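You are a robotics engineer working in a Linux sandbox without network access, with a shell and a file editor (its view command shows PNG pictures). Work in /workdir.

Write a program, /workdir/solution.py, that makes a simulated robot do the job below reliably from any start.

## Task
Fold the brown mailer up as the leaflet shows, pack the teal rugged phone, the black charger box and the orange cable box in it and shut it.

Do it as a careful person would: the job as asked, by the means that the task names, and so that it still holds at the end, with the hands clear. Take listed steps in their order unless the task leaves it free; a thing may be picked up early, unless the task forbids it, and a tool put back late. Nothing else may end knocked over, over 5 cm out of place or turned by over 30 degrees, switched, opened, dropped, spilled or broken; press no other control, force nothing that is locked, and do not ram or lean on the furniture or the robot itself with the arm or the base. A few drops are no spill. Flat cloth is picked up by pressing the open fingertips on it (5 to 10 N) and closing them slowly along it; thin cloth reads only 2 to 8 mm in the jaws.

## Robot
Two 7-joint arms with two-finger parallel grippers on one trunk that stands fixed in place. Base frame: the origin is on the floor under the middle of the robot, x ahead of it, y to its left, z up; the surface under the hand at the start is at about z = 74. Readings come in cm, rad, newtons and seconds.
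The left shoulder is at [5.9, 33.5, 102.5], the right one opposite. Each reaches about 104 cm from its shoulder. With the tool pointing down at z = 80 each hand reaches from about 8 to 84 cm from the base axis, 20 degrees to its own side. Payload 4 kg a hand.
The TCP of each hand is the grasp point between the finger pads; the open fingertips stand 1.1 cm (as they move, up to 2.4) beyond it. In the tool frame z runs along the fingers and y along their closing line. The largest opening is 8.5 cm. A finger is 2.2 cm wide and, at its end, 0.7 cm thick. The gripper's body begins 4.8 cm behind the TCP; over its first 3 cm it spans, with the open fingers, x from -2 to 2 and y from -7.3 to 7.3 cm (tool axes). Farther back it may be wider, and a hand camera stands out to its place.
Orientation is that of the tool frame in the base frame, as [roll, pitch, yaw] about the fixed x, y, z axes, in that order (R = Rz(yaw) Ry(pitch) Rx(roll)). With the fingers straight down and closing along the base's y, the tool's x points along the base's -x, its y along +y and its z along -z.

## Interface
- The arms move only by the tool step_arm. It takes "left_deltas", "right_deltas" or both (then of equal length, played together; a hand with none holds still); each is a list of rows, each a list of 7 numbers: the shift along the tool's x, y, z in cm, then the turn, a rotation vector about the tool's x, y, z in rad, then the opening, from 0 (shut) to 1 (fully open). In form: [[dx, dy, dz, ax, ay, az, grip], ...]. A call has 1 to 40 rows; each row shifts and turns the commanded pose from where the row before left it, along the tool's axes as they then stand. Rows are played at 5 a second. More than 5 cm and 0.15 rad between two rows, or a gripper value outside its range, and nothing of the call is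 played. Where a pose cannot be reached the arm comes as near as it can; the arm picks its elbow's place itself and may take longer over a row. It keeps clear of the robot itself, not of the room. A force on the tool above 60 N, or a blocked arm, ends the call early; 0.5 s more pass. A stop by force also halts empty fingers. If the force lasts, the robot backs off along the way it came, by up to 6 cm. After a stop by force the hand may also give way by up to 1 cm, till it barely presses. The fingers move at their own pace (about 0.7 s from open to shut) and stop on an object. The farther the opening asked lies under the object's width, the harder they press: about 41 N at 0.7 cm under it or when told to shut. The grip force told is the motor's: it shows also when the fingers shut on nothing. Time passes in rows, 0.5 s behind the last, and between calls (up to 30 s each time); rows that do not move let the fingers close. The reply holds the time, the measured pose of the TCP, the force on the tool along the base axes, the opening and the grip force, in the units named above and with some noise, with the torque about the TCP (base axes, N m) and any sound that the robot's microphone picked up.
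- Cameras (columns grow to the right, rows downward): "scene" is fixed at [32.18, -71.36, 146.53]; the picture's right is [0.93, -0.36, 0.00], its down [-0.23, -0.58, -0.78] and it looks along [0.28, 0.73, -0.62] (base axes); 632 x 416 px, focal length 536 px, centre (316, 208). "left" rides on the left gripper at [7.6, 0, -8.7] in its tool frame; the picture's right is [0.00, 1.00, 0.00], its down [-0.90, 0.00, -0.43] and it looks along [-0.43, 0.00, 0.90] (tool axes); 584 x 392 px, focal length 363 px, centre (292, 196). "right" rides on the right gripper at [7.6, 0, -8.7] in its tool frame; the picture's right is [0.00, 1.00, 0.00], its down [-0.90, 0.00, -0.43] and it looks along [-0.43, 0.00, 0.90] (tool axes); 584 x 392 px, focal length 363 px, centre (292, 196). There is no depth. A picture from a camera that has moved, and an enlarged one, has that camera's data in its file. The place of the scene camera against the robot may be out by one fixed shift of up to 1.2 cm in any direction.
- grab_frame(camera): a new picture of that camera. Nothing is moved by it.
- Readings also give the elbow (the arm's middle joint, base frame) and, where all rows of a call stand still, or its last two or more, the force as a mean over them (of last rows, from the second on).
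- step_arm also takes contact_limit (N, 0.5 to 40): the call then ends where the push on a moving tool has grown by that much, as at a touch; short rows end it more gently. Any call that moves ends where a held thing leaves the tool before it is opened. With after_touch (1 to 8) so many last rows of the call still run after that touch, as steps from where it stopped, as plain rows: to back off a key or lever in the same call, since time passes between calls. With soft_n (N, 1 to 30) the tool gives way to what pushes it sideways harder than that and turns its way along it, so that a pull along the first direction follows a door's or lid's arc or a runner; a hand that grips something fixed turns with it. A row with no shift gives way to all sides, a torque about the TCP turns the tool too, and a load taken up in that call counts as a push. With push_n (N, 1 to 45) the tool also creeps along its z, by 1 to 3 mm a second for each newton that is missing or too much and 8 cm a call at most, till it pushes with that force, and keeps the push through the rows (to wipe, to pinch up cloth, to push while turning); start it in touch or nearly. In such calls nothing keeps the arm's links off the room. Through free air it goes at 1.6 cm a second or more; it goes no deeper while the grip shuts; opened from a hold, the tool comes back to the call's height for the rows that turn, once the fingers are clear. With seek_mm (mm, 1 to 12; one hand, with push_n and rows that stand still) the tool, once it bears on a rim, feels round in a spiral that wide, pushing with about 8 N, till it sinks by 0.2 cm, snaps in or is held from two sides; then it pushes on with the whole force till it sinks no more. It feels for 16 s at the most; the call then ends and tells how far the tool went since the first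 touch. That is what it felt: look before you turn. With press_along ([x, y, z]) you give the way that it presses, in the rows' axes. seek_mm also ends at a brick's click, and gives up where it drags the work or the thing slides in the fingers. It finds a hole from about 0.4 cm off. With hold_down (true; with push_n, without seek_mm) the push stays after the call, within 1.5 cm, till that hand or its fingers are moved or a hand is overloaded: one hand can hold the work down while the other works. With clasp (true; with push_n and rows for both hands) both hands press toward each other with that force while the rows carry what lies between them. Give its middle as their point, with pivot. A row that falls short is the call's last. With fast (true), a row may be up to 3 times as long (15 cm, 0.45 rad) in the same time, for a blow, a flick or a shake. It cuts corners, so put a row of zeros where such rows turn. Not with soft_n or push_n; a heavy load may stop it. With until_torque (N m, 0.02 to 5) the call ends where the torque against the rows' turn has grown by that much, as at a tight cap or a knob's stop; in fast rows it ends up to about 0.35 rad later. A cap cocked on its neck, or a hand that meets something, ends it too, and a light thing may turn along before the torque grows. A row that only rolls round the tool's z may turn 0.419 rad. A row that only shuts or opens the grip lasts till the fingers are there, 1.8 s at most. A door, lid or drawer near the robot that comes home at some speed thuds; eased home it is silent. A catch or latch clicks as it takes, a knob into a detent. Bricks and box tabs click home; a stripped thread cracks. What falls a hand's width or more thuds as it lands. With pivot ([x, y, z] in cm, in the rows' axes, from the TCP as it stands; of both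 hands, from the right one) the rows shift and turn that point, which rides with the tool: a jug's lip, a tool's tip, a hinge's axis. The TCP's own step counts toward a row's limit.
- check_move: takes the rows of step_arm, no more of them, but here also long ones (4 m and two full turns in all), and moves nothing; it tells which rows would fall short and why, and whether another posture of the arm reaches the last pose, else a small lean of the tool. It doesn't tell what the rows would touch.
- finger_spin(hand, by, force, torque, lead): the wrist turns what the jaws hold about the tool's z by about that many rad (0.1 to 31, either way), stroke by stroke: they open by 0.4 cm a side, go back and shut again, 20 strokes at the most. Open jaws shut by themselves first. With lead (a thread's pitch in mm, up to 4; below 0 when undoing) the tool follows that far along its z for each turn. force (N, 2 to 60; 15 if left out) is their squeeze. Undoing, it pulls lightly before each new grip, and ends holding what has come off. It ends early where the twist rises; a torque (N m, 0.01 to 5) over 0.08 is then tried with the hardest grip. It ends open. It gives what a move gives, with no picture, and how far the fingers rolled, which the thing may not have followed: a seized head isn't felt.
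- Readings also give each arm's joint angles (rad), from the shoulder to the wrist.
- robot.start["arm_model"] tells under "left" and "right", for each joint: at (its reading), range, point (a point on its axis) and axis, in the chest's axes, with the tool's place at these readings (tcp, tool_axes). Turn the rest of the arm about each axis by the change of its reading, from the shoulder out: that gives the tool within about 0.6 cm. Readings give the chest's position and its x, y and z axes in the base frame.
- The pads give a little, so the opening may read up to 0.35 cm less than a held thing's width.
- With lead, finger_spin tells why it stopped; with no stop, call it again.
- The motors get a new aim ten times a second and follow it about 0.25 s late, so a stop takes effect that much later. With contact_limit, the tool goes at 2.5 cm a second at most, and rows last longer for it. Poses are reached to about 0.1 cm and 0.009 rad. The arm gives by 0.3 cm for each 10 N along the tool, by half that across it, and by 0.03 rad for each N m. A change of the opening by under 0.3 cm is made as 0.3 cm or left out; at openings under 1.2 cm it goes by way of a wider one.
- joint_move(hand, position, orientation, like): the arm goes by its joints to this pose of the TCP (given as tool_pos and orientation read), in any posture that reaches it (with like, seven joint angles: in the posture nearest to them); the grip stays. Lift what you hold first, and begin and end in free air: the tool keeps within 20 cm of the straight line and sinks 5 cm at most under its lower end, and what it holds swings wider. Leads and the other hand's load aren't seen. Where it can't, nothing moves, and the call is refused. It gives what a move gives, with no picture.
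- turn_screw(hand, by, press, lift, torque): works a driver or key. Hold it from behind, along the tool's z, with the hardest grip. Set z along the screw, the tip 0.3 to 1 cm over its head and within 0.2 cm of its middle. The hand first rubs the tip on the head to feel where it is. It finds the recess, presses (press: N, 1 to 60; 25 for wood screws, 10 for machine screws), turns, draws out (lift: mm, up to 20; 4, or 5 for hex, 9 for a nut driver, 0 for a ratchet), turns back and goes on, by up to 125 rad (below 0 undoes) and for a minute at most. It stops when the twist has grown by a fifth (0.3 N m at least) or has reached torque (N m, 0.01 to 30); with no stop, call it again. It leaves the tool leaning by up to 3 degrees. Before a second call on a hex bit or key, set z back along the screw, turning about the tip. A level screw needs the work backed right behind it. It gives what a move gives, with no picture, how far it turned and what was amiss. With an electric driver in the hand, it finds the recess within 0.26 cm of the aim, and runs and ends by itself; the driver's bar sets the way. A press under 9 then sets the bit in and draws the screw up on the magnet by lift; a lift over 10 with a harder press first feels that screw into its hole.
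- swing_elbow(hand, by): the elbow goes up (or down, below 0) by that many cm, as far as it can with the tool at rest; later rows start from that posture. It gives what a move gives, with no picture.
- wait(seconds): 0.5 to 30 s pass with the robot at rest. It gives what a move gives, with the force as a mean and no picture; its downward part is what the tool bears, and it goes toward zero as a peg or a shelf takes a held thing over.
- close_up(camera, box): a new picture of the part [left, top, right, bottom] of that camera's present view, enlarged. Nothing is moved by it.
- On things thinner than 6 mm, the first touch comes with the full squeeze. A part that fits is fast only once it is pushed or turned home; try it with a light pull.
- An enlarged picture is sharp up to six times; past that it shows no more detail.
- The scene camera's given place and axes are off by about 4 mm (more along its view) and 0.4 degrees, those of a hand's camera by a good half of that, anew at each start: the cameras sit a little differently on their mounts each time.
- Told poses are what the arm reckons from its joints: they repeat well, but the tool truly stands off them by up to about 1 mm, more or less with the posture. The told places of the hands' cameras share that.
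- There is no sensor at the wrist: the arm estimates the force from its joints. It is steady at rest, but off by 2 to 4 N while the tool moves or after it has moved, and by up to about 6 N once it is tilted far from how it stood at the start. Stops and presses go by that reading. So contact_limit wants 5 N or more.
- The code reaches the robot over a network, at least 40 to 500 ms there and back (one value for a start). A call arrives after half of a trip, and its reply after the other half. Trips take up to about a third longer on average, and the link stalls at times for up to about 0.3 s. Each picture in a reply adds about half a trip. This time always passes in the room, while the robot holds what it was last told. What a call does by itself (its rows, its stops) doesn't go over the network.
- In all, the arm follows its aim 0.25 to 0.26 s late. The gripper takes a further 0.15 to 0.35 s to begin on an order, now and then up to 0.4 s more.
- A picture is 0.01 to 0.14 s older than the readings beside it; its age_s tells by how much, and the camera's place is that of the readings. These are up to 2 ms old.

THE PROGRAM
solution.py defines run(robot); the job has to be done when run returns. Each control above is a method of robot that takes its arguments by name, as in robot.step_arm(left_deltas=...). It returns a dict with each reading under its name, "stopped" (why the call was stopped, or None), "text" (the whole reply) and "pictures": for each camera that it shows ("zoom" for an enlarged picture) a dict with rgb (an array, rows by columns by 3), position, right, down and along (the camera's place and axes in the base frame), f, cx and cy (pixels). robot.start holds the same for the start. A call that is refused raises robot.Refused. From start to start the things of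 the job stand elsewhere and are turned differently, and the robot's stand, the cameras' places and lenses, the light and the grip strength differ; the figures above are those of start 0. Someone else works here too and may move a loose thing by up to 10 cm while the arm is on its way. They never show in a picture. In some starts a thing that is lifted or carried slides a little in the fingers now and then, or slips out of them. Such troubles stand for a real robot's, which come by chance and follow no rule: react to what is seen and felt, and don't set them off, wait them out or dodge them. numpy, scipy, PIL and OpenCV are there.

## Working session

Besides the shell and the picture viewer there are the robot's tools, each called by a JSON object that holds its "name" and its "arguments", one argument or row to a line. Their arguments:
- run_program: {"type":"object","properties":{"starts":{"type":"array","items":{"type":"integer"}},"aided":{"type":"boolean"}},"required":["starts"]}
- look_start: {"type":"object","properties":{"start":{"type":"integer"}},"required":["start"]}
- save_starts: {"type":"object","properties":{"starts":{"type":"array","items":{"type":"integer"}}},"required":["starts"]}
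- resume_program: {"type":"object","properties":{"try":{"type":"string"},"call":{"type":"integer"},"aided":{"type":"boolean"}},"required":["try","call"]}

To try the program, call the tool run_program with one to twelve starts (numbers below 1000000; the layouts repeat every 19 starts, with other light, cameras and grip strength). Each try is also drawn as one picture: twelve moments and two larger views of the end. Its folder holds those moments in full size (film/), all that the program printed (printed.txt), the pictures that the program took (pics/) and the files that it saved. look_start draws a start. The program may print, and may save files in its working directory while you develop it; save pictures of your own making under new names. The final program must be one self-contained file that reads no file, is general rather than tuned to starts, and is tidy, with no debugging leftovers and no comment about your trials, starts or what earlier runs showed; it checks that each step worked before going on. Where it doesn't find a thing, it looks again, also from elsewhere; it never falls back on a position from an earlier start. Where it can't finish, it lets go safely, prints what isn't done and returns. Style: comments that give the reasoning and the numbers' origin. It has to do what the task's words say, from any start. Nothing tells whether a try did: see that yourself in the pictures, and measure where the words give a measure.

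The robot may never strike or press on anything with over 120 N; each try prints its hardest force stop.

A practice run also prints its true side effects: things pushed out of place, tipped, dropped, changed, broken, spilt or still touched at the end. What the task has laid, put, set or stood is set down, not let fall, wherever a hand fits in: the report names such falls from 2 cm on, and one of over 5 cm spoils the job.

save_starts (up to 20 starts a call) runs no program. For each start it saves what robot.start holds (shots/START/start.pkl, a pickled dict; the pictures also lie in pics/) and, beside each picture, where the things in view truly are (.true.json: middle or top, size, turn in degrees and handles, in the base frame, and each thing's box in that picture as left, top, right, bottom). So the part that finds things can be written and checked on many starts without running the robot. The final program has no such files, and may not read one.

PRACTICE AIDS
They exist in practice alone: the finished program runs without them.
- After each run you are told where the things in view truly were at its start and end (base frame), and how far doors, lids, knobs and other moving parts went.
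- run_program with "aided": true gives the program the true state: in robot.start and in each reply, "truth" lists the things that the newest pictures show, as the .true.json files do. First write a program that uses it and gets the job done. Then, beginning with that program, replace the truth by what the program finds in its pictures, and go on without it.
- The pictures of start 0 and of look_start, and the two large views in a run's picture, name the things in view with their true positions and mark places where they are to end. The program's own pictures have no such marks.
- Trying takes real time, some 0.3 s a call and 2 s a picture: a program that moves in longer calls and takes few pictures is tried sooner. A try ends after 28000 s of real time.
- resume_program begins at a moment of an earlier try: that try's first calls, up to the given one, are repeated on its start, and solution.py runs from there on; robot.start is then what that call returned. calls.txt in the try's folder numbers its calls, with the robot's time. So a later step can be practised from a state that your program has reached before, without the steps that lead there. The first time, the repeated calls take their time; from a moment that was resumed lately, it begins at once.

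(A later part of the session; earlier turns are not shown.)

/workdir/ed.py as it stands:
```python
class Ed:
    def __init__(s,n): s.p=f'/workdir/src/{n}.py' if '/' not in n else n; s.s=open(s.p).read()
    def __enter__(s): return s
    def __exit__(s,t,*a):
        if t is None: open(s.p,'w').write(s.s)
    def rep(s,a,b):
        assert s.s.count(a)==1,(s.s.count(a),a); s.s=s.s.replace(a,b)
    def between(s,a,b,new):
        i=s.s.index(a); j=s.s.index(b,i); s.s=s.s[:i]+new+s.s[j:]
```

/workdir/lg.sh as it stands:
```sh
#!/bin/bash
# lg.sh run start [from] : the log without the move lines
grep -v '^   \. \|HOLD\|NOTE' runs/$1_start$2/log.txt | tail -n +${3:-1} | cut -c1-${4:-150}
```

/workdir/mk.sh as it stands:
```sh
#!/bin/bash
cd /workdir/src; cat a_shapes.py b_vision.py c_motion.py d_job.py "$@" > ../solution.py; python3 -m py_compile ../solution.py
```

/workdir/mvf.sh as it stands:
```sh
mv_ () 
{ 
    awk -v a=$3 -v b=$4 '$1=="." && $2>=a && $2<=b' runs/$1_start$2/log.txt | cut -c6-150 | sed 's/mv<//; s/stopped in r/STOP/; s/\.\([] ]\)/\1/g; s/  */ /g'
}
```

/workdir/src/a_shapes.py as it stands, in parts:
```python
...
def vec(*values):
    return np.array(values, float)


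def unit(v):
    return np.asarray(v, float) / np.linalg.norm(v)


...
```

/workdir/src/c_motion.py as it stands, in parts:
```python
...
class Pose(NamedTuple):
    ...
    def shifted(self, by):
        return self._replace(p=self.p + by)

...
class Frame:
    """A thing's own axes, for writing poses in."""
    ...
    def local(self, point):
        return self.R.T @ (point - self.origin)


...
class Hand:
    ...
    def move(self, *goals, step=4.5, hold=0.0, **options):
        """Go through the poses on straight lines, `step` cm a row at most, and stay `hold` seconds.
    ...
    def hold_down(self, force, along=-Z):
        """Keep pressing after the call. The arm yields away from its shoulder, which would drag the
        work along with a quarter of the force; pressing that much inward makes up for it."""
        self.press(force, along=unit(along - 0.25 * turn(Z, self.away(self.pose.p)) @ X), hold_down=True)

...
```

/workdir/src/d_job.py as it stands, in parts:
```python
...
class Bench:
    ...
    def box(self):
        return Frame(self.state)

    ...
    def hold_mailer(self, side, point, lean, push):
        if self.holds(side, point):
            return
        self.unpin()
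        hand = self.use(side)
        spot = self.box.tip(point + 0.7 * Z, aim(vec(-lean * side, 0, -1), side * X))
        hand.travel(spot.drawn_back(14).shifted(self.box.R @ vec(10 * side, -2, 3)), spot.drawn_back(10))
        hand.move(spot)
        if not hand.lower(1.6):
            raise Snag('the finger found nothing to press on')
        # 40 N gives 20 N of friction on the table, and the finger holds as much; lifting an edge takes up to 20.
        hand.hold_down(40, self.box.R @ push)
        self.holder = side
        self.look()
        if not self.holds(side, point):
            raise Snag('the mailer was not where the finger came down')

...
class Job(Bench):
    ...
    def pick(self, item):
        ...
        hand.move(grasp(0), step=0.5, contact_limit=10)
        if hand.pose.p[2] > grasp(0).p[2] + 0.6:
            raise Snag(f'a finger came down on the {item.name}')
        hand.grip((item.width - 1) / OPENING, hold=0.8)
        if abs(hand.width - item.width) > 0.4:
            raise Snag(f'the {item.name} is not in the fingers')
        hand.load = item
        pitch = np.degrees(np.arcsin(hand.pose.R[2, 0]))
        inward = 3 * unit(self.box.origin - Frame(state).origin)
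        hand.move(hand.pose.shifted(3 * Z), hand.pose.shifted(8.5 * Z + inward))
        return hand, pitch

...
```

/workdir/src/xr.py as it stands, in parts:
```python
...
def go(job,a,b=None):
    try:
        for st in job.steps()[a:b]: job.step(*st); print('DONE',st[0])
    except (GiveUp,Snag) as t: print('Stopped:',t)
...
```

```bash
cd /workdir && . ./mvf.sh; for s in 0 2 3 5 6 9 12 13 15 17 18; do echo "== $s"; n=$(grep -m1 'press<hold_down' runs/044_start$s/log.txt | awk '{print $2}'); mv_ 044 $s $((n+5)) $((n+12)) | grep -v 'fold_front\|jump\|grip\|clear'; done; grep -n "passed its limit" runs/044_start6/log.txt | head -3; grep -h "NOTE" runs/044_start6/log.txt | cut -c1-200 | grep -v contact | head -20
```

```text
== 0
38 t86 lower L[-2 3 0.6] F[-3 -6 41] w0.00 R[ 3 -10.3 0.4] F[ 0 -0 1] w5.12 STOP
39 t87 lift_edge L[-2 3.2 0.6] F[-3 -5 41] w0.00 R[ 3 -9.2 0.3] F[ 4 -17 4] w5.35 
40 t90 lift_edge L[-2 3.3 0.6] F[-3 -2 40] w0.00 R[ 3.1 -7.8 3.9] F[ 5 -16 3] w5.33 
41 t90 lift_edge L[-2 3.3 0.6] F[-2 -3 40] w0.00 R[ 3.1 -10.2 3.4] F[ 0 0 -0] w5.12 
== 2
46 t96 lower L[-2 3 0.6] F[-2 -3 41] w0.00 R[ 3 -10.2 0.3] F[1 0 2] w5.12 STOP
47 t97 lift_edge L[-2.1 3.4 0.7] F[-2 0 40] w0.00 R[ 3.2 -9.1 0.2] F[ 5 -19 5] w5.35 
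48 t99 lift_edge L[-2.1 3.5 0.7] F[-3 -0 41] w0.00 R[ 3.2 -7.7 3.9] F[ 5 -17 5] w5.31 
49 t100 lift_edge L[-2.1 3.5 0.7] F[-3 -1 42] w0.00 R[ 3 -10.3 3.5] F[ 2 -0 2] w5.12 
== 3
38 t84 lower L[-2 3 0.6] F[-2 -3 42] w0.00 R[ 3.1 -10.2 0.3] F[-0 -0 -1] w5.13 STOP
39 t85 lift_edge L[-2 3.2 0.6] F[-1 -1 39] w0.00 R[ 3.1 -9.1 0.3] F[ 2 -20 5] w5.37 
40 t88 lift_edge L[-2 3.3 0.6] F[-3 0 40] w0.00 R[ 3.2 -7.8 3.8] F[ 3 -17 5] w5.31 
41 t89 lift_edge L[-2 3.3 0.6] F[-3 0 40] w0.00 R[ 3 -10.3 3.5] F[-1 0 -0] w5.13 
== 5
54 t128 lower L[-2.1 3 0.6] F[-3 -6 42] w0.00 R[ 3 -10.1 0.4] F[1 0 1] w5.08 STOP
55 t130 lift_edge L[-2 3.2 0.7] F[-3 -4 41] w0.00 R[ 3 -9.1 0.3] F[ 3 -15 8] w5.43 
56 t132 lift_edge L[-2.1 3.4 0.6] F[-2 -2 41] w0.00 R[ 3.1 -7.8 3.8] F[ 3 -12 2] w5.39 
57 t133 lift_edge L[-2.1 3.4 0.6] F[-2 -3 41] w0.00 R[ 3 -10.4 3.5] F[-1 1 2] w5.13 
== 6
38 t84 lower L[ -2.9 -10.3 0.3] F[-0 -1 1] w5.13 R[2 3.1 0.6] F[-3 -2 42] w0.00 STOP
39 t86 lift_edge L[-3 -9.1 0.3] F[ -0 -18 6] w5.37 R[2.1 3.2 0.6] F[-3 -2 42] w0.00 
40 t88 lift_edge L[-3.1 -7.8 3.9] F[ -4 -16 4] w5.32 R[2.1 3.3 0.6] F[-1 -1 42] w0.00 
41 t89 lift_edge L[ -3.1 -10.2 3.5] F[-0 1 -1] w5.13 R[2.1 3.3 0.6] F[-1 -1 42] w0.00 
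== 9
22 t52 lower L[ -3 -10.2 0.4] F[-0 -1 3] w5.12 R[2 3 0.6] F[ 1 -6 40] w0.00 STOP
23 t53 lift_edge L[-3 -9.2 0.3] F[ -5 -18 6] w5.36 R[2.1 3.2 0.6] F[-0 -3 41] w0.00 
24 t55 lift_edge L[-3 -7.8 3.9] F[ -6 -15 6] w5.32 R[2.1 3.3 0.6] F[ 0 0 40] w0.00 
25 t56 lift_edge L[ -3 -10.3 3.5] F[0 1 2] w5.12 R[2.1 3.3 0.6] F[ 0 0 41] w0.00 
== 12
86 t217 lower L[-2 2.9 0.6] F[-3 -5 41] w0.00 R[ 3.1 -9.9 0.3] F[-0 0 1] w5.13 STOP
87 t218 lift_edge L[-2.1 3.1 0.6] F[-3 -3 39] w0.00 R[ 3 -9.2 0.3] F[ 1 -17 5] w5.36 
88 t221 lift_edge L[-2.1 3.2 0.6] F[-4 -0 40] w0.00 R[ 3.1 -7.8 3.9] F[ 4 -13 3] w5.32 
89 t223 lift_edge L[-2.1 3.2 0.6] F[-4 -1 41] w0.00 R[ 2.9 -10.5 3.5] F[-1 1 -1] w5.13 
== 13
54 t109 lower L[-2.1 3.1 0.6] F[-1 -4 43] w0.00 R[ 3.1 -10.3 0.4] F[ 1 -1 2] w5.08 STOP
55 t111 lift_edge L[-2.1 3.3 0.6] F[-1 -1 41] w0.00 R[ 3.1 -9.1 0.3] F[ 5 -19 5] w5.56 
56 t113 lift_edge L[-2.2 3.5 0.6] F[-1 0 41] w0.00 R[ 3.2 -7.7 4 ] F[ 6 -14 4] w5.48 
57 t114 lift_edge L[-2.2 3.5 0.6] F[-1 -0 40] w0.00 R[ 3 -10.2 3.5] F[ 2 2 -0] w5.16 
== 15
38 t79 lower L[ -3 -10.2 0.3] F[ 1 -0 1] w5.12 R[2 3 0.7] F[ 4 -9 41] w0.00 STOP
39 t81 lift_edge L[-3 -9.2 0.3] F[ -2 -17 7] w5.39 R[2 3.1 0.7] F[ 5 -7 42] w0.00 
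40 t83 lift_edge L[-3.1 -7.8 3.9] F[ -3 -15 6] w5.36 R[2 3.2 0.7] F[ 4 -5 41] w0.00 
41 t84 lift_edge L[ -3 -10.4 3.5] F[0 1 2] w5.12 R[2 3.2 0.7] F[ 4 -5 42] w0.00 
== 17
22 t58 lower L[ -3 -10.3 0.3] F[ 0 -1 2] w5.11 R[2.1 3.1 0.6] F[ 2 -4 42] w0.00 STOP
23 t60 lift_edge L[-3 -9.1 0.3] F[ -3 -19 6] w5.56 R[2.1 3.2 0.6] F[ 2 -2 40] w0.00 
24 t63 lift_edge L[-3.2 -7.7 3.9] F[ -4 -15 4] w5.53 R[2.1 3.3 0.6] F[ 2 -1 41] w0.00 
25 t64 lift_edge L[ -3 -10.2 3.4] F[-1 -0 2] w5.17 R[2.1 3.3 0.6] F[ 2 -1 41] w0.00 
== 18
52 t120 lower L[-2 3.1 0.6] F[-1 -4 41] w0.00 R[ 3 -10.1 0.4] F[-1 -1 1] w5.11 STOP
53 t121 lift_edge L[-2 3.2 0.6] F[-1 -3 39] w0.00 R[ 3 -9.1 0.3] F[ 1 -17 6] w5.40 
54 t124 lift_edge L[-2 3.3 0.6] F[-0 -2 41] w0.00 R[ 3.1 -7.8 3.9] F[ 1 -15 5] w5.36 
55 t125 lift_edge L[-2 3.3 0.6] F[-0 -2 42] w0.00 R[ 3 -10.3 3.5] F[-1 -1 -0] w5.11 
74:   NOTE 80 ['stopped in row 4 (right hand): the force on the tool passed its limit at 60 N (the readings are from after the stop); the commande']
   NOTE 80 ['stopped in row 4 (right hand): the force on the tool passed its limit at 60 N (the readings are from after the stop); the commande']
```

```bash
cd /workdir && . ./mvf.sh; mv_ 044 6 72 92; echo; mv_ 044 5 52 66; echo; mv_ 044 12 84 98; echo; ./lg.sh 044 0 1 190 | tail -42; ./lg.sh 044 18 1 190 | tail -32
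```

```text
74 t174 slide_to L[-18.9 -1.8 6.1] F[-0 0 -1] w0.00 
75 t175 slide_to L[-19 -1.8 1.4] F[-1 -1 1] w0.00 
76 t177 lower L[-18.9 -1.8 0.5] F[ 0 -1 1] w0.00 STOP
77 t181 slide_to R[19.9 -1.8 6.1] F[-2 -2 -0] w0.00 
78 t182 slide_to R[20.2 -1.9 1.3] F[-3 -1 -0] w0.00 
79 t184 lower R[20.1 -1.9 0.5] F[-3 -1 1] w0.00 STOP
80 t185 slide_to<square_up L[-19.2 -0.8 0.5] F[ 0 -1 0] w0.00 R[19.8 -0.9 0.5] F[-1 -0 0] w0.00 STOP
81 t187 slide_to L[-21.7 -9.2 16.5] F[ 1 0 -3] w0.00 
82 t189 slide_to R[ 27.3 -10.1 16.5] F[-2 -2 -1] w0.00 
83 t191 jump<park L[-28.9 0.2 23.9] F[-2 -1 -1] w0.00 
84 t193 grip L[-29.5 0.2 25 ] F[-1 -2 -2] w8.53 
85 t195 jump<park R[28.9 -0.2 23.9] F[-1 -1 -3] w0.00 
86 t196 grip R[29.5 -0.3 25 ] F[-1 -1 -3] w8.53 
90 t202 slide_to L[-19 -1.8 6 ] F[-1 -1 0] w0.00 
91 t203 slide_to L[-18.9 -1.7 1.4] F[-1 -1 -0] w0.00 
92 t205 lower L[-18.9 -1.6 0.5] F[-1 -1 2] w0.00 STOP

52 t125 lift_edge L[-2.1 3 0.6] F[-3 -6 42] w0.00 R[ 3.1 -10.4 9.2] F[ 0 -0 0] w5.08 
53 t126 lift_edge L[-2.1 3 0.6] F[-3 -6 43] w0.00 R[ 2.9 -10.3 0.9] F[1 1 1] w5.08 
54 t128 lower L[-2.1 3 0.6] F[-3 -6 42] w0.00 R[ 3 -10.1 0.4] F[1 0 1] w5.08 STOP
55 t130 lift_edge L[-2 3.2 0.7] F[-3 -4 41] w0.00 R[ 3 -9.1 0.3] F[ 3 -15 8] w5.43 
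56 t132 lift_edge L[-2.1 3.4 0.6] F[-2 -2 41] w0.00 R[ 3.1 -7.8 3.8] F[ 3 -12 2] w5.39 
57 t133 lift_edge L[-2.1 3.4 0.6] F[-2 -3 41] w0.00 R[ 3 -10.4 3.5] F[-1 1 2] w5.13 
58 t136 fold_front_wall L[-2.1 3.6 0.7] F[-1 -1 4] w0.00 R[ 7.6 -6.7 4.4] F[ 1 -0 -0] w5.13 STOP
59 t139 grip L[-2.1 3.6 0.7] F[-1 0 3] w0.00 R[ 7.4 -6.8 4.7] F[ 0 1 -0] w6.12 
60 t140 clear_hands L[-2.1 3.5 0.7] F[-1 0 3] w0.00 R[ 8.5 -7.5 11.6] F[ 1 1 -0] w6.12 
61 t142 clear_hands L[-2.1 3.5 0.7] F[-1 -0 4] w0.00 R[16.5 -7.5 22 ] F[-0 0 1] w6.12 
62 t148 jump<park L[-2.1 3.5 0.7] F[-1 -1 4] w0.00 R[29.1 -1.4 24.3] F[-1 1 -1] w6.12 
63 t150 grip L[-2.1 3.5 0.7] F[-1 -1 3] w0.00 R[29.5 -1.4 25 ] F[-1 2 -1] w8.51 
64 t152 grip L[-2.1 3.6 0.7] F[-1 0 3] w0.97 
65 t154 clear_hands L[-4.7 3.3 7.1] F[-0 1 -1] w0.99 
66 t155 clear_hands L[-12.7 3.2 22 ] F[-0 0 -2] w0.99 

84 t212 lift_edge L[-2 2.9 0.6] F[-3 -5 41] w0.00 R[ 3 -10.5 9.3] F[ 1 1 -1] w5.13 
85 t215 lift_edge L[-2 2.9 0.6] F[-3 -5 41] w0.00 R[ 3 -10 1] F[-1 -0 -1] w5.13 
86 t217 lower L[-2 2.9 0.6] F[-3 -5 41] w0.00 R[ 3.1 -9.9 0.3] F[-0 0 1] w5.13 STOP
87 t218 lift_edge L[-2.1 3.1 0.6] F[-3 -3 39] w0.00 R[ 3 -9.2 0.3] F[ 1 -17 5] w5.36 
88 t221 lift_edge L[-2.1 3.2 0.6] F[-4 -0 40] w0.00 R[ 3.1 -7.8 3.9] F[ 4 -13 3] w5.32 
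89 t223 lift_edge L[-2.1 3.2 0.6] F[-4 -1 41] w0.00 R[ 2.9 -10.5 3.5] F[-1 1 -1] w5.13 
90 t225 fold_front_wall L[-2.1 3.4 0.6] F[-1 -1 3] w0.00 R[ 7.5 -7.1 4.3] F[ 0 1 -1] w5.13 STOP
91 t228 grip L[-2.1 3.4 0.6] F[-1 -1 4] w0.00 R[ 7.4 -7.3 4.4] F[-1 -0 -2] w6.12 
92 t229 clear_hands L[-2.1 3.4 0.6] F[-1 -0 4] w0.00 R[ 8.5 -8 11.4] F[-1 -0 -1] w6.12 
93 t231 clear_hands L[-2.1 3.4 0.6] F[-1 -0 4] w0.00 R[16.5 -8 22 ] F[-0 -0 -2] w6.12 
94 t237 jump<park L[-2.1 3.4 0.6] F[-0 -1 4] w0.00 R[29.1 1.3 24.4] F[-1 -1 0] w6.12 
95 t239 grip L[-2.1 3.4 0.6] F[-0 -1 4] w0.00 R[29.4 1.2 25 ] F[-1 0 1] w8.51 
96 t241 grip L[-2 3.3 0.6] F[-1 -2 6] w0.99 
97 t243 clear_hands L[-4.6 3.1 7 ] F[-0 -0 1] w0.99 
98 t245 clear_hands L[-12.4 3.2 21.9] F[-1 0 1] w0.99 

   orange [ 76.8 -34.5 169.5] [-0.1  0.1  0.5]
#13 t41 survey (48.4 2.3 -109) err -0.0 0.0 -0 [35.5  0. ]
#29 t68 look (50.7 1.8 -96) err -0.0 0.0 0 q0.98
#35 t75 look (50.7 1.9 -96) err -0.0 0.1 0 q0.97
#49 t112 look (51.1 1.8 -95) err 0.0 0.0 0 front=87/86 lfe=-13/-12 rfe=-13/-28 q0.96
#73 t169 look (50.9 1.8 -94) err -0.1 0.0 0 back=85/85 lbe=-13/-13 rfe=-13/-12 rbe=5/5 q0.91
#79 t176 look (51.0 1.9 -94) err -0.0 0.1 0 q0.90
#97 t208 look (51.1 2.0 -93) err 0.0 0.1 0 front=71/70 back=71/70 rfe=90/90 rbe=90/86 q0.95
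#107 t222 look (50.9 2.3 -93) err 0.0 0.0 0 q0.97
#125 t254 look (50.9 2.3 -93) err -0.1 -0.0 0 lfe=90/88 lbe=90/88 q0.95
#131 t266 look (51.0 2.3 -93) err 0.0 0.0 0 front=88/87 back=88/87 q0.97
   heard 151 click, click
#158 t326 look (51.1 2.2 -93) err 0.0 -0.1 0 lo=90/90 lt=90/92 li=90/88 q0.94
#168 t340 look (50.9 1.9 -93) err 0.0 0.1 -0 q0.94
   heard 187 click, click
#194 t401 look (51.1 1.9 -93) err 0.1 0.1 -0 front=89/89 back=89/89 ro=90/90 rt=90/93 ri=90/87 q0.93
   hover teal r q0.97 [0.  0.  0.1] [-0.  -0.1  0.2]
   hover teal r q0.94 [-0.   0.   0.1] [-0.  -0.1  0.3]
#209 t425 look (50.9 2.2 -93) err 0.1 0.0 -0 rbe=90/90 q0.96
#214 t431 look (51.4 2.3 -93) err 0.1 0.1 -0 q0.97
#222 t440 look (51.4 2.1 -93) err -0.0 0.0 -0 q0.95
   hover black  q0.85 [ 0.2 -0.  -0.2] [ 0.  -0.   0.4]
   hover black  q0.85 [ 0.1  0.  -0. ] [ 0.1 -0.   0.4]
packing the black charger box: the black charger box slipped out
#239 t474 look (51.4 2.1 -93) err -0.0 -0.0 0 q0.92
#242 t474 look (51.4 2.1 -93) err -0.0 -0.0 0 q0.92
   black  [ 51.7 -23.1  22.1] [-0.1 -0.  -0.9]
   hover black  q0.68 [-0.1 -0.1 -0. ] [-0.2 -0.1 -0.9]
   hover black  q0.70 [ 0.  -0.  -0.1] [-0.2 -0.2 -1.1]
#262 t508 look (51.4 2.0 -93) err 0.0 -0.1 0 q0.93
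#267 t516 look (51.4 2.1 -93) err -0.0 -0.0 -0 q0.98
#275 t533 look (51.4 2.1 -93) err -0.0 0.0 -0 q0.95
   hover orange q0.90 [ 0.2 -0.2  0.3] [ 0.1 -0.   0.7]
   hover orange q0.90 [ 0.   0.1 -0.1] [0.1 0.  0.6]
#286 t554 look (51.4 2.0 -93) err 0.0 -0.1 0 q0.92
#291 t561 look (51.4 2.1 -93) err -0.0 0.0 0 lid=-2/-3 q0.97
#299 t578 look (51.4 2.1 -93) err -0.0 0.0 0 q0.95
#315 t610 look (51.6 2.0 -93) err -0.0 0.0 0 rw=90/89 q0.92
#331 t640 look (51.8 2.1 -94) err -0.0 -0.0 -1 lid=2/0 lw=90/89 q0.92
#337 t647 look (51.8 2.1 -94) err 0.0 0.0 -1 q0.91
#348 t668 look (51.8 2.0 -94) err 0.0 0.0 -0 flap=35/35 lw=94/89 q0.97
#370 t711 look (51.8 1.9 -94) err 0.0 -0.0 -0 lid=90 flap=90 q0.86
#161 t358 look (46.7 4.6 -87) err -0.1 -0.1 1 front=88/87 back=89/88 q0.90
   heard 180 click, click
#187 t421 look (46.8 4.6 -87) err -0.1 -0.1 1 lo=90/90 lt=90/93 li=90/87 q0.91
#197 t438 look (46.5 4.2 -88) err -0.2 -0.1 0 q0.87
   heard 216 click, click
#223 t510 look (46.6 4.3 -88) err -0.2 0.1 0 front=89/89 ro=90/90 rt=90/92 ri=90/87 q0.88
   hover teal r q0.92 [-0.  -0.   0.1] [-0.2  0.1 -0.1]
   hover teal r q0.93 [-0.   0.1 -0.3] [-0.3  0.1 -0.4]
#238 t535 look (46.5 4.7 -88) err -0.0 0.1 0 q0.91
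#243 t544 look (46.9 4.6 -87) err -0.2 0.0 1 q0.92
#251 t555 look (47.0 4.6 -87) err -0.1 -0.0 1 q0.89
   hover black  q0.85 [-0.  0. -2.] [-0.1  0.1 -0. ]
   hover black  q0.85 [-0.   0.  -0.5] [-0.1  0.1 -0.5]
packing the black charger box: the black charger box slipped out
#267 t590 look (46.9 4.6 -87) err -0.2 0.0 1 q0.91
#270 t590 look (46.9 4.6 -87) err -0.2 0.0 1 q0.91
   black  [ 60.5 -13.3   8. ] [-0.2 -0.1  0. ]
   hover black  q0.82 [ 0.2  0.3 -1.1] [ 0.   0.1 -1.1]
   hover black  q0.85 [-0.   0.   0.7] [-0.   0.2 -0.5]
#290 t633 look (44.6 3.6 -103) err -0.1 -0.0 0 back=89/91 lid=4/1 q0.93
#295 t641 look (44.6 3.5 -103) err -0.1 -0.1 0 q0.96
#303 t659 look (44.5 3.6 -103) err -0.2 0.0 0 q0.86
   hover orange q0.90 [0.2 0.1 0.3] [0.2 0.  0.5]
   hover orange q0.90 [0.  0.  0.1] [0.2 0.  0.6]
#314 t681 look (44.6 3.6 -103) err -0.1 -0.0 0 q0.91
#319 t690 look (44.6 3.5 -102) err -0.1 -0.1 1 q0.94
#327 t708 look (44.5 3.6 -103) err -0.2 0.0 0 q0.86
#343 t744 look (44.9 3.4 -102) err -0.1 0.0 1 rw=87/89 q0.86
#359 t780 look (45.4 3.5 -102) err -0.2 0.1 0 lw=88/88 q0.86
#365 t789 look (45.4 3.5 -102) err -0.2 0.1 0 q0.86
#376 t818 look (45.3 3.4 -102) err -0.2 0.1 1 flap=33/34 q0.90
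#398 t869 look (45.4 3.2 -102) err -0.2 0.0 1 lid=103 flap=90 q0.93
```

```bash
cd /workdir && . ./mvf.sh; mv_ 044 18 252 292; grep -n "heard\|NOTE 2[5-9]" runs/044_start18/log.txt | cut -c1-200; echo; mv_ 044 0 222 240;  grep -n "heard" runs/044_start0/log.txt; cat runs/044_start0/printed.txt | head; ls runs/044_start18; ls runs/044_start18/film
```

```text
252 t565 pick R[20.6 14.2 13.9] F[ 0 -1 1] w6.73 
254 t567 pick R[20.6 14.3 6.1] F[ 0 -2 0] w6.73 
256 t569 pick R[20.6 14.3 5.1] F[-0 -1 1] w6.73 
257 t572 pick R[20.4 14.3 1.1] F[-1 -1 1] w6.73 
258 t574 grip R[20.4 14.3 0.6] F[-1 -1 1] w4.20 
259 t575 pick R[17.9 12.6 9 ] F[-1 -0 -0] w3.25 STOP
260 t577 grip R[17.9 12.6 9.1] F[-1 0 -0] w4.24 
261 t579 clear_hands R[17.9 12.6 16.1] F[-2 -2 -0] w4.24 
262 t581 clear_hands R[25.9 12.6 22 ] F[-2 -1 0] w4.24 
263 t589 jump<park R[28.9 -1.5 24 ] F[-0 -1 -0] w4.24 
264 t590 grip R[29.4 -1.5 25 ] F[-1 -1 -0] w8.47 
272 t597 scan L[-29.5 6 29.7] F[ 0 -0 0] w0.00 
274 t600 scan R[39.2 2.7 29.7] F[-1 -1 0] w0.00 
276 t604 jump<park L[-28.9 1.4 23.9] F[2 1 1] w0.00 
277 t606 grip L[-29.5 1.5 25.1] F[2 1 1] w8.51 
278 t609 jump<park R[28.8 -1.4 23.9] F[-1 -0 1] w0.00 
279 t611 grip R[29.5 -1.4 25.1] F[-1 0 1] w8.51 
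280 t618 pick R[18.5 12.6 14 ] F[-1 -1 -1] w6.73 
282 t620 pick R[18.4 12.9 6.2] F[-1 -1 0] w6.73 
284 t622 pick R[18.3 12.8 5 ] F[-0 -2 0] w6.73 
285 t625 pick R[18.3 12.9 1.2] F[-1 -1 1] w6.73 
286 t627 grip R[18.3 12.9 0.7] F[-1 -1 1] w4.20 
287 t628 pick R[15.9 11 9.2] F[-1 -2 0] w4.20 
288 t633 pack R[23.1 -5 9.1] F[ 0 -0 -0] w4.20 
291 t636 pack R[-3.2 -4.2 8.9] F[-0 -1 1] w4.20 
292 t638 pack R[-3.2 -0 5.1] F[ 0 -1 0] w4.20 
156:   heard 180 click, click
191:   heard 216 click, click
230:   NOTE 259 ['stopped in row 3 (right hand): the held thing left the tool; the commanded pose is now the measured one']

223 t447 pick R[30.1 9.1 14.1] F[ 1 -0 1] w6.72 
225 t449 pick R[30.1 9.2 6.1] F[2 0 0] w6.72 
227 t450 pick R[30.1 9.3 5.1] F[-0 -0 1] w6.72 
228 t452 pick R[30.1 9.3 1.2] F[ 1 -2 1] w6.72 
229 t454 grip R[30.1 9.3 0.7] F[ 1 -2 1] w4.20 
230 t456 pick R[27.3 8.5 9.2] F[ 0 -0 -1] w4.20 
231 t459 pack R[24.7 0.4 9.1] F[0 1 0] w3.19 STOP
232 t460 grip R[24.7 0.4 9.2] F[1 1 1] w4.20 
233 t462 clear_hands R[24.7 0.3 16.2] F[-0 0 -0] w4.20 
234 t463 clear_hands R[32.8 0.4 22 ] F[1 0 0] w4.20 
235 t472 jump<park R[28.9 1.5 24 ] F[-1 -1 1] w4.20 
236 t474 grip R[29.4 1.5 25 ] F[-1 -1 1] w8.52 
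137:   heard 151 click, click
172:   heard 187 click, click
calls.txt
film
film.png
log.txt
look01.pkl
look02.pkl
look03.pkl
look04.pkl
look05.pkl
look06.pkl
look07.pkl
look08.pkl
look09.pkl
look10.pkl
look11.pkl
look12.pkl
look13.pkl
look14.pkl
look15.pkl
look16.pkl
look17.pkl
look18.pkl
look19.pkl
look20.pkl
look21.pkl
look22.pkl
look23.pkl
look24.pkl
look25.pkl
look26.pkl
look27.pkl
look28.pkl
look29.pkl
look30.pkl
look31.pkl
look32.pkl
look33.pkl
look34.pkl
look35.pkl
look36.pkl
look37.pkl
look38.pkl
look39.pkl
look40.pkl
look41.pkl
pics
printed.txt
solution.py
00_0s.png
01_38s.png
02_65s.png
03_104s.png
04_163s.png
05_209s.png
06_292s.png
07_369s.png
08_510s.png
09_706s.png
10_784s.png
11_871s.png
```

```bash
cd /workdir; grep -l "slipped out" runs/*/log.txt
```

```text
runs/037_start16/log.txt
runs/044_start0/log.txt
runs/044_start18/log.txt
```

View /workdir/runs/044_start18/film.png

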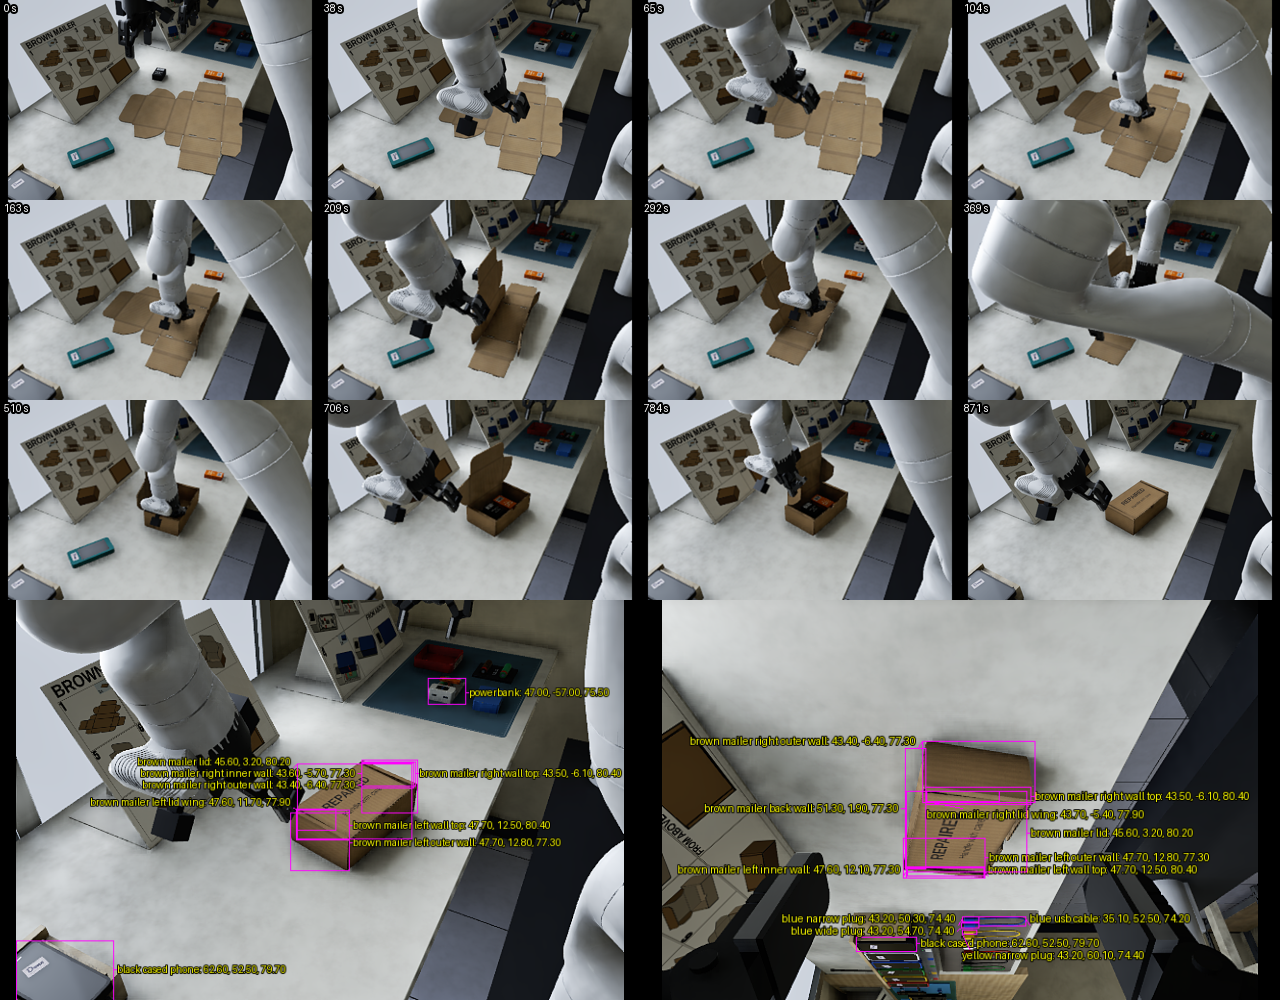

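```bash
cd /workdir && ls pics dev | head -60; ls runs | awk -F_ '{print $1}' | uniq -c | head -50; ls runs/001*/ runs/001*/pics 2>/dev/null | head -40
```

```text
dev:
dry_old.py
e1.py
e10.py
e11.py
e12.py
e2.py
e3.py
e4.py
e5.py
e6.py
e7.py
e8.py
e9.py
kin.py
last.sh
lib.py
mk.sh
steps.py

pics:
      1 002
      1 003
      1 004
      1 005
      3 006
      2 007
      1 008
      1 009
      2 010
      1 011
      1 012
      1 013
      1 014
      1 015
      1 016
      1 017
      1 018
      1 019
      1 020
      1 021
      1 022
      1 023
      1 024
      1 025
      1 026
      1 027
      1 028
      1 029
      1 030
      1 031
      1 032
      1 033
      1 034
      3 035
      4 036
      3 037
      8 038
      1 039
     12 040
      1 041
      1 042
      1 043
     12 044
```

```bash
cd /workdir && ls runs/002*/ runs/002*/pics runs/003*/pics runs/004*/pics | head -50; ls /tmp/*.png | head -40; cat runs/002*/calls.txt | head -20
```

```text
runs/002_start0/:
calls.txt
film
film.png
pics
printed.txt
solution.py

runs/002_start0/pics:
000_left.json
000_left.png
000_right.json
000_right.png
000_scene.json
000_scene.png
003_zoom.json
003_zoom.png
004_zoom.json
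004_zoom.png
005_zoom.json
005_zoom.png
006_zoom.json
006_zoom.png
007_zoom.json
007_zoom.png
008_zoom.json
008_zoom.png
009_zoom.json
009_zoom.png
012_right.json
012_right.png
013_scene.json
013_scene.png

runs/003_start0/pics:
000_left.json
000_left.png
000_right.json
000_right.png
000_scene.json
000_scene.png
003_right.json
003_right.png
004_zoom.json
004_zoom.png
005_zoom.json
005_zoom.png
006_zoom.json
006_zoom.png
007_zoom.json
/tmp/m.png
/tmp/m0.png
/tmp/m18.png
/tmp/m9.png
1 2.0 s step_arm
2 4.0 s step_arm
3 4.0 s close_up
4 4.2 s close_up
5 4.3 s close_up
6 4.4 s close_up
7 4.5 s close_up
8 4.7 s close_up
9 4.8 s close_up
10 7.0 s step_arm
11 7.0 s grab_frame
12 7.2 s grab_frame
13 7.3 s check_move
```

```bash
cd /workdir && python3 - <<'E'
from PIL import Image
import glob
fs=sorted(glob.glob('runs/002_start0/pics/00[3-9]_zoom.png'))[:6]
ims=[Image.open(f).resize((632,416)) for f in fs]
W=Image.new('RGB',(632*2,416*3))
for i,m in enumerate(ims): W.paste(m,(632*(i%2),416*(i//2)))
W.save('/tmp/m.png')
E
```

```text
(no output)
```

View /tmp/m.png

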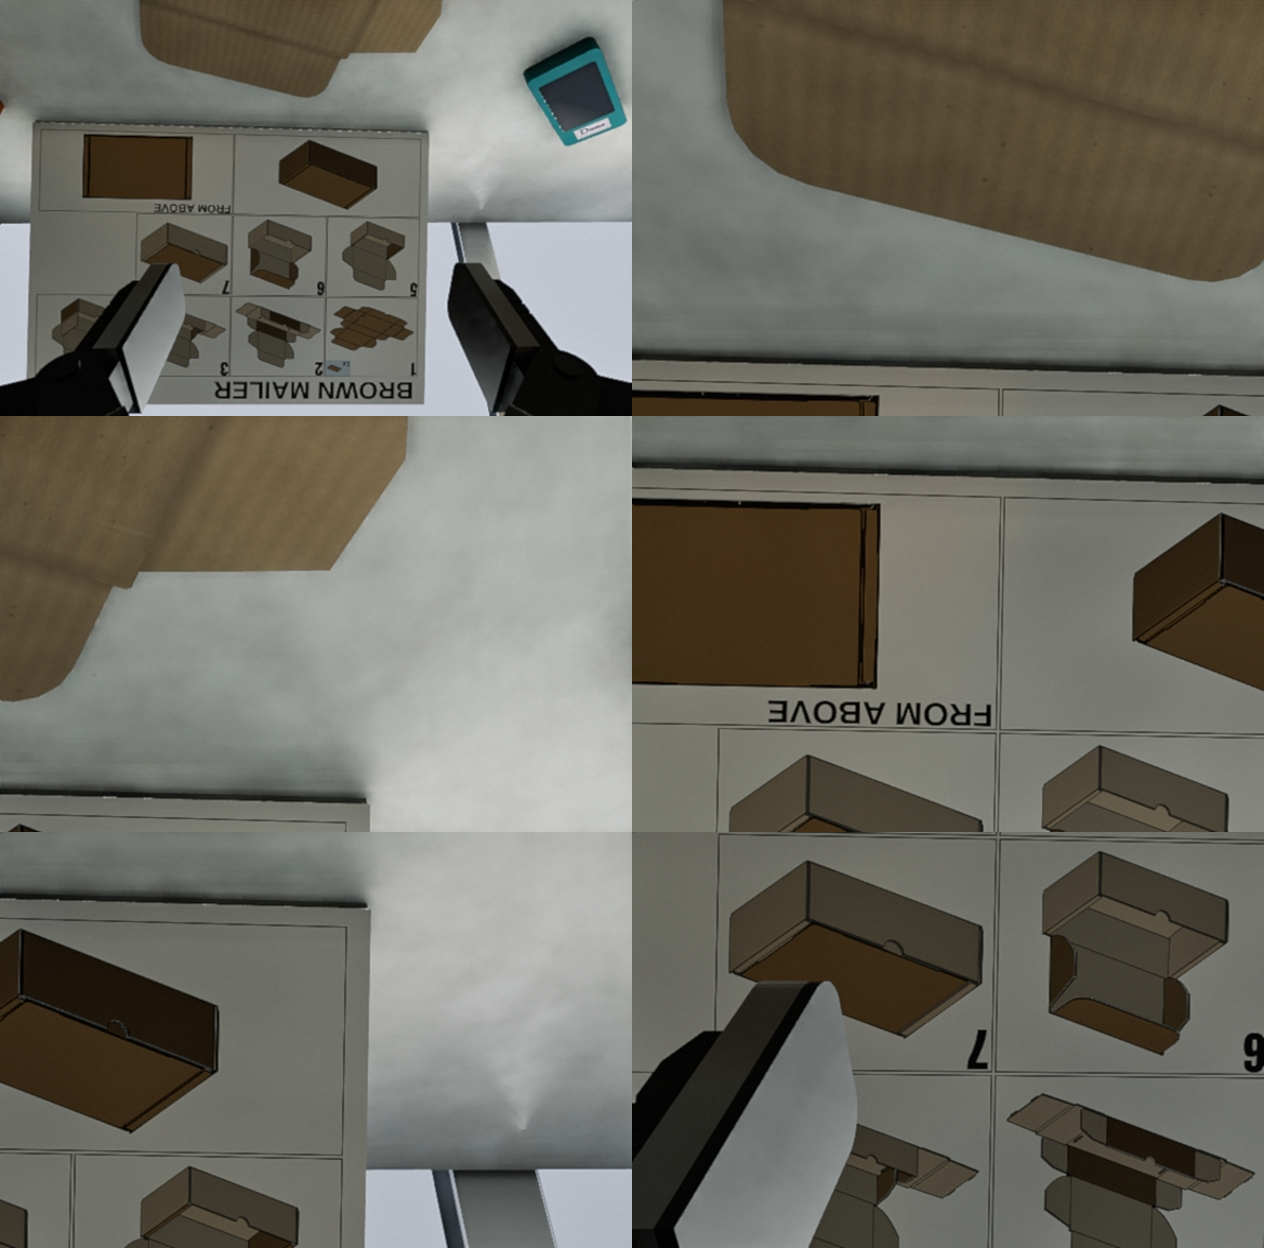

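```bash
cd /workdir
python3 - <<'E'
from ed import Ed
with Ed('d_job') as e:
    e.rep("""        # 40 N gives 20 N of friction on the table, and the finger holds as much; lifting an edge takes up to 20.
        hand.hold_down(40, self.box.R @ push)""","""        # With 30 N the table and the finger together bear 25 N sideways; lifting an edge takes up to 20.
        # Card that jerks under the finger can double the force, so more would reach the robot's 60 N stop.
        hand.hold_down(30, self.box.R @ push)""")
    e.rep("""        inward = 3 * unit(self.box.origin - Frame(state).origin)
        hand.move(hand.pose.shifted(3 * Z), hand.pose.shifted(8.5 * Z + inward))""",
"""        # Up and out, so that the gripper passes the lid's wings, which reach 14 cm to the sides.
        out = max(0, 24 - hand.side * self.box.local(hand.tip)[0])
        hand.move(hand.pose.shifted(3 * Z), hand.pose.shifted(self.box.R @ vec(out * hand.side, -2, 8.5)))""")
E
python3 res.py 044 4 45 && cat > src/x3.py <<'E'

def main(job):
    go(job,0,2)
E
./mk.sh dbg.py xr.py x3.py
```

```text
45 {'x': 51.75, 'y': 5.14, 'yaw': -91.2}
```

{"name": "resume_program", "arguments": {
  "try": "044_start4",
  "call": 45,
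  "aided": true
}}

```text
start 4: the program ran to its end; ended at 233 s after 55 calls; force stops 0; side effects: none; picture: runs/045_start4/film.png
truly, at the start (base frame, cm): brown mailer middle [49.2, -2.1, 74.1], turned -118.0 degrees; teal rugged phone middle [64.2, 30.6, 74.8], turned -146.0 degrees; brown mailer inside top [49.5, -2.3, 74.3], turned -118.0 degrees; black charger box middle [50.2, -24.9, 75.3], turned -96.0 degrees; orange cable box middle [62.3, -44.0, 74.9], turned -169.0 degrees; brown mailer left outer wall middle [55.2, 9.4, 74.1], turned to -0.0 degrees (shut 90.0, open 0.0); brown mailer left wall top middle [56.8, 12.5, 74.1], turned to -0.0 degrees (shut 90.0, open 0.0); brown mailer left front ear middle [46.9, 12.7, 74.1], turned to -0.0 degrees (shut 90.0, open 0.0); brown mailer left inner wall middle [58.4, 15.5, 74.1], turned to 0.0 degrees (shut 90.0, open 0.0); brown mailer left back ear middle [62.7, 4.4, 74.1], turned to 0.0 degrees (shut 90.0, open 0.0); brown mailer front wall middle [41.2, 2.1, 74.1], turned to 0.0 degrees (shut 90.0, open 0.0); brown mailer back wall middle [57.2, -6.4, 74.1], turned to -0.0 degrees (shut 90.0, open 0.0); brown mailer left lid wing middle [70.2, -0.7, 74.1], turned to 0.0 degrees (shut 90.0, open 0.0); brown mailer right lid wing middle [60.0, -20.3, 74.1], turned to 0.0 degrees (shut 90.0, open 0.0); brown mailer right back ear middle [51.4, -17.0, 74.1], turned to -0.0 degrees (shut 90.0, open 0.0); brown mailer right inner wall middle [39.9, -19.8, 74.1], turned to 0.0 degrees (shut 90.0, open 0.0)
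truly, at the end (base frame, cm): brown mailer middle [52.3, 5.0, 74.1], turned -88.0 degrees; teal rugged phone middle [64.2, 30.6, 74.8], turned -146.0 degrees; brown mailer inside top [52.7, 5.0, 74.3], turned -88.0 degrees; black charger box middle [51.3, -25.2, 75.3], turned -109.0 degrees; orange cable box middle [62.3, -44.0, 74.9], turned -169.0 degrees; brown mailer left lid wing middle [59.0, 16.2, 86.2], turned to 0.0 degrees (shut 90.0, open 0.0); brown mailer right lid wing middle [59.6, -5.9, 86.2], turned to 0.1 degrees (shut 90.0, open 0.0); brown mailer right inner wall middle [52.8, -14.9, 74.3], turned to 0.4 degrees (shut 90.0, open 0.0); blue narrow plug middle [53.2, 45.3, 74.4], turned -90.0 degrees; brown mailer left inner wall middle [51.8, 24.9, 74.2], turned to 0.0 degrees (shut 90.0, open 0.0); brown mailer right wall top middle [52.8, -11.5, 74.2], turned to 1.1 degrees (shut 90.0, open 0.0); brown mailer left wall top middle [51.9, 21.4, 74.2], turned to -0.0 degrees (shut 90.0, open 0.0); blue wide plug middle [53.2, 49.7, 74.4], turned -90.0 degrees; blue usb cable middle [45.1, 47.5, 74.2]; brown mailer right back ear middle [58.6, -7.0, 77.2], turned to 4.5 degrees (shut 90.0, open 0.0); brown mailer right front ear middle [45.6, -7.2, 77.1], turned to -21.2 degrees (shut 90.0, open 0.0)
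truly, parts that move: brown mailer left outer wall turns from 90 (shut) to 0 (open) degrees: -0 at the start, -0 to 0.8 on the way, 0.1 at the end; brown mailer left wall top turns from 90 (shut) to 0 (open) degrees: -0 at the start, -0.2 to -0 on the way, -0 at the end; brown mailer left front ear turns from 90 (shut) to 0 (open) degrees: -0 at the start, -46.2 to 0.4 on the way, -21.2 at the end; brown mailer left inner wall turns from 90 (shut) to 0 (open) degrees: 0 at the start, 0 to 0.1 on the way, 0 at the end; brown mailer left back ear turns from 90 (shut) to 0 (open) degrees: 0 at the start, -26.6 to 0.1 on the way, -11.6 at the end; brown mailer front wall turns from 90 (shut) to 0 (open) degrees: 0 at the start, 0 to 151.5 on the way, 87.2 at the end; brown mailer back wall turns from 90 (shut) to 0 (open) degrees: -0 at the start, -0 to 147.2 on the way, 84.8 at the end; brown mailer left lid wing turns from 90 (shut) to 0 (open) degrees: 0 at the start, 0 to 0 on the way, 0 at the end
```

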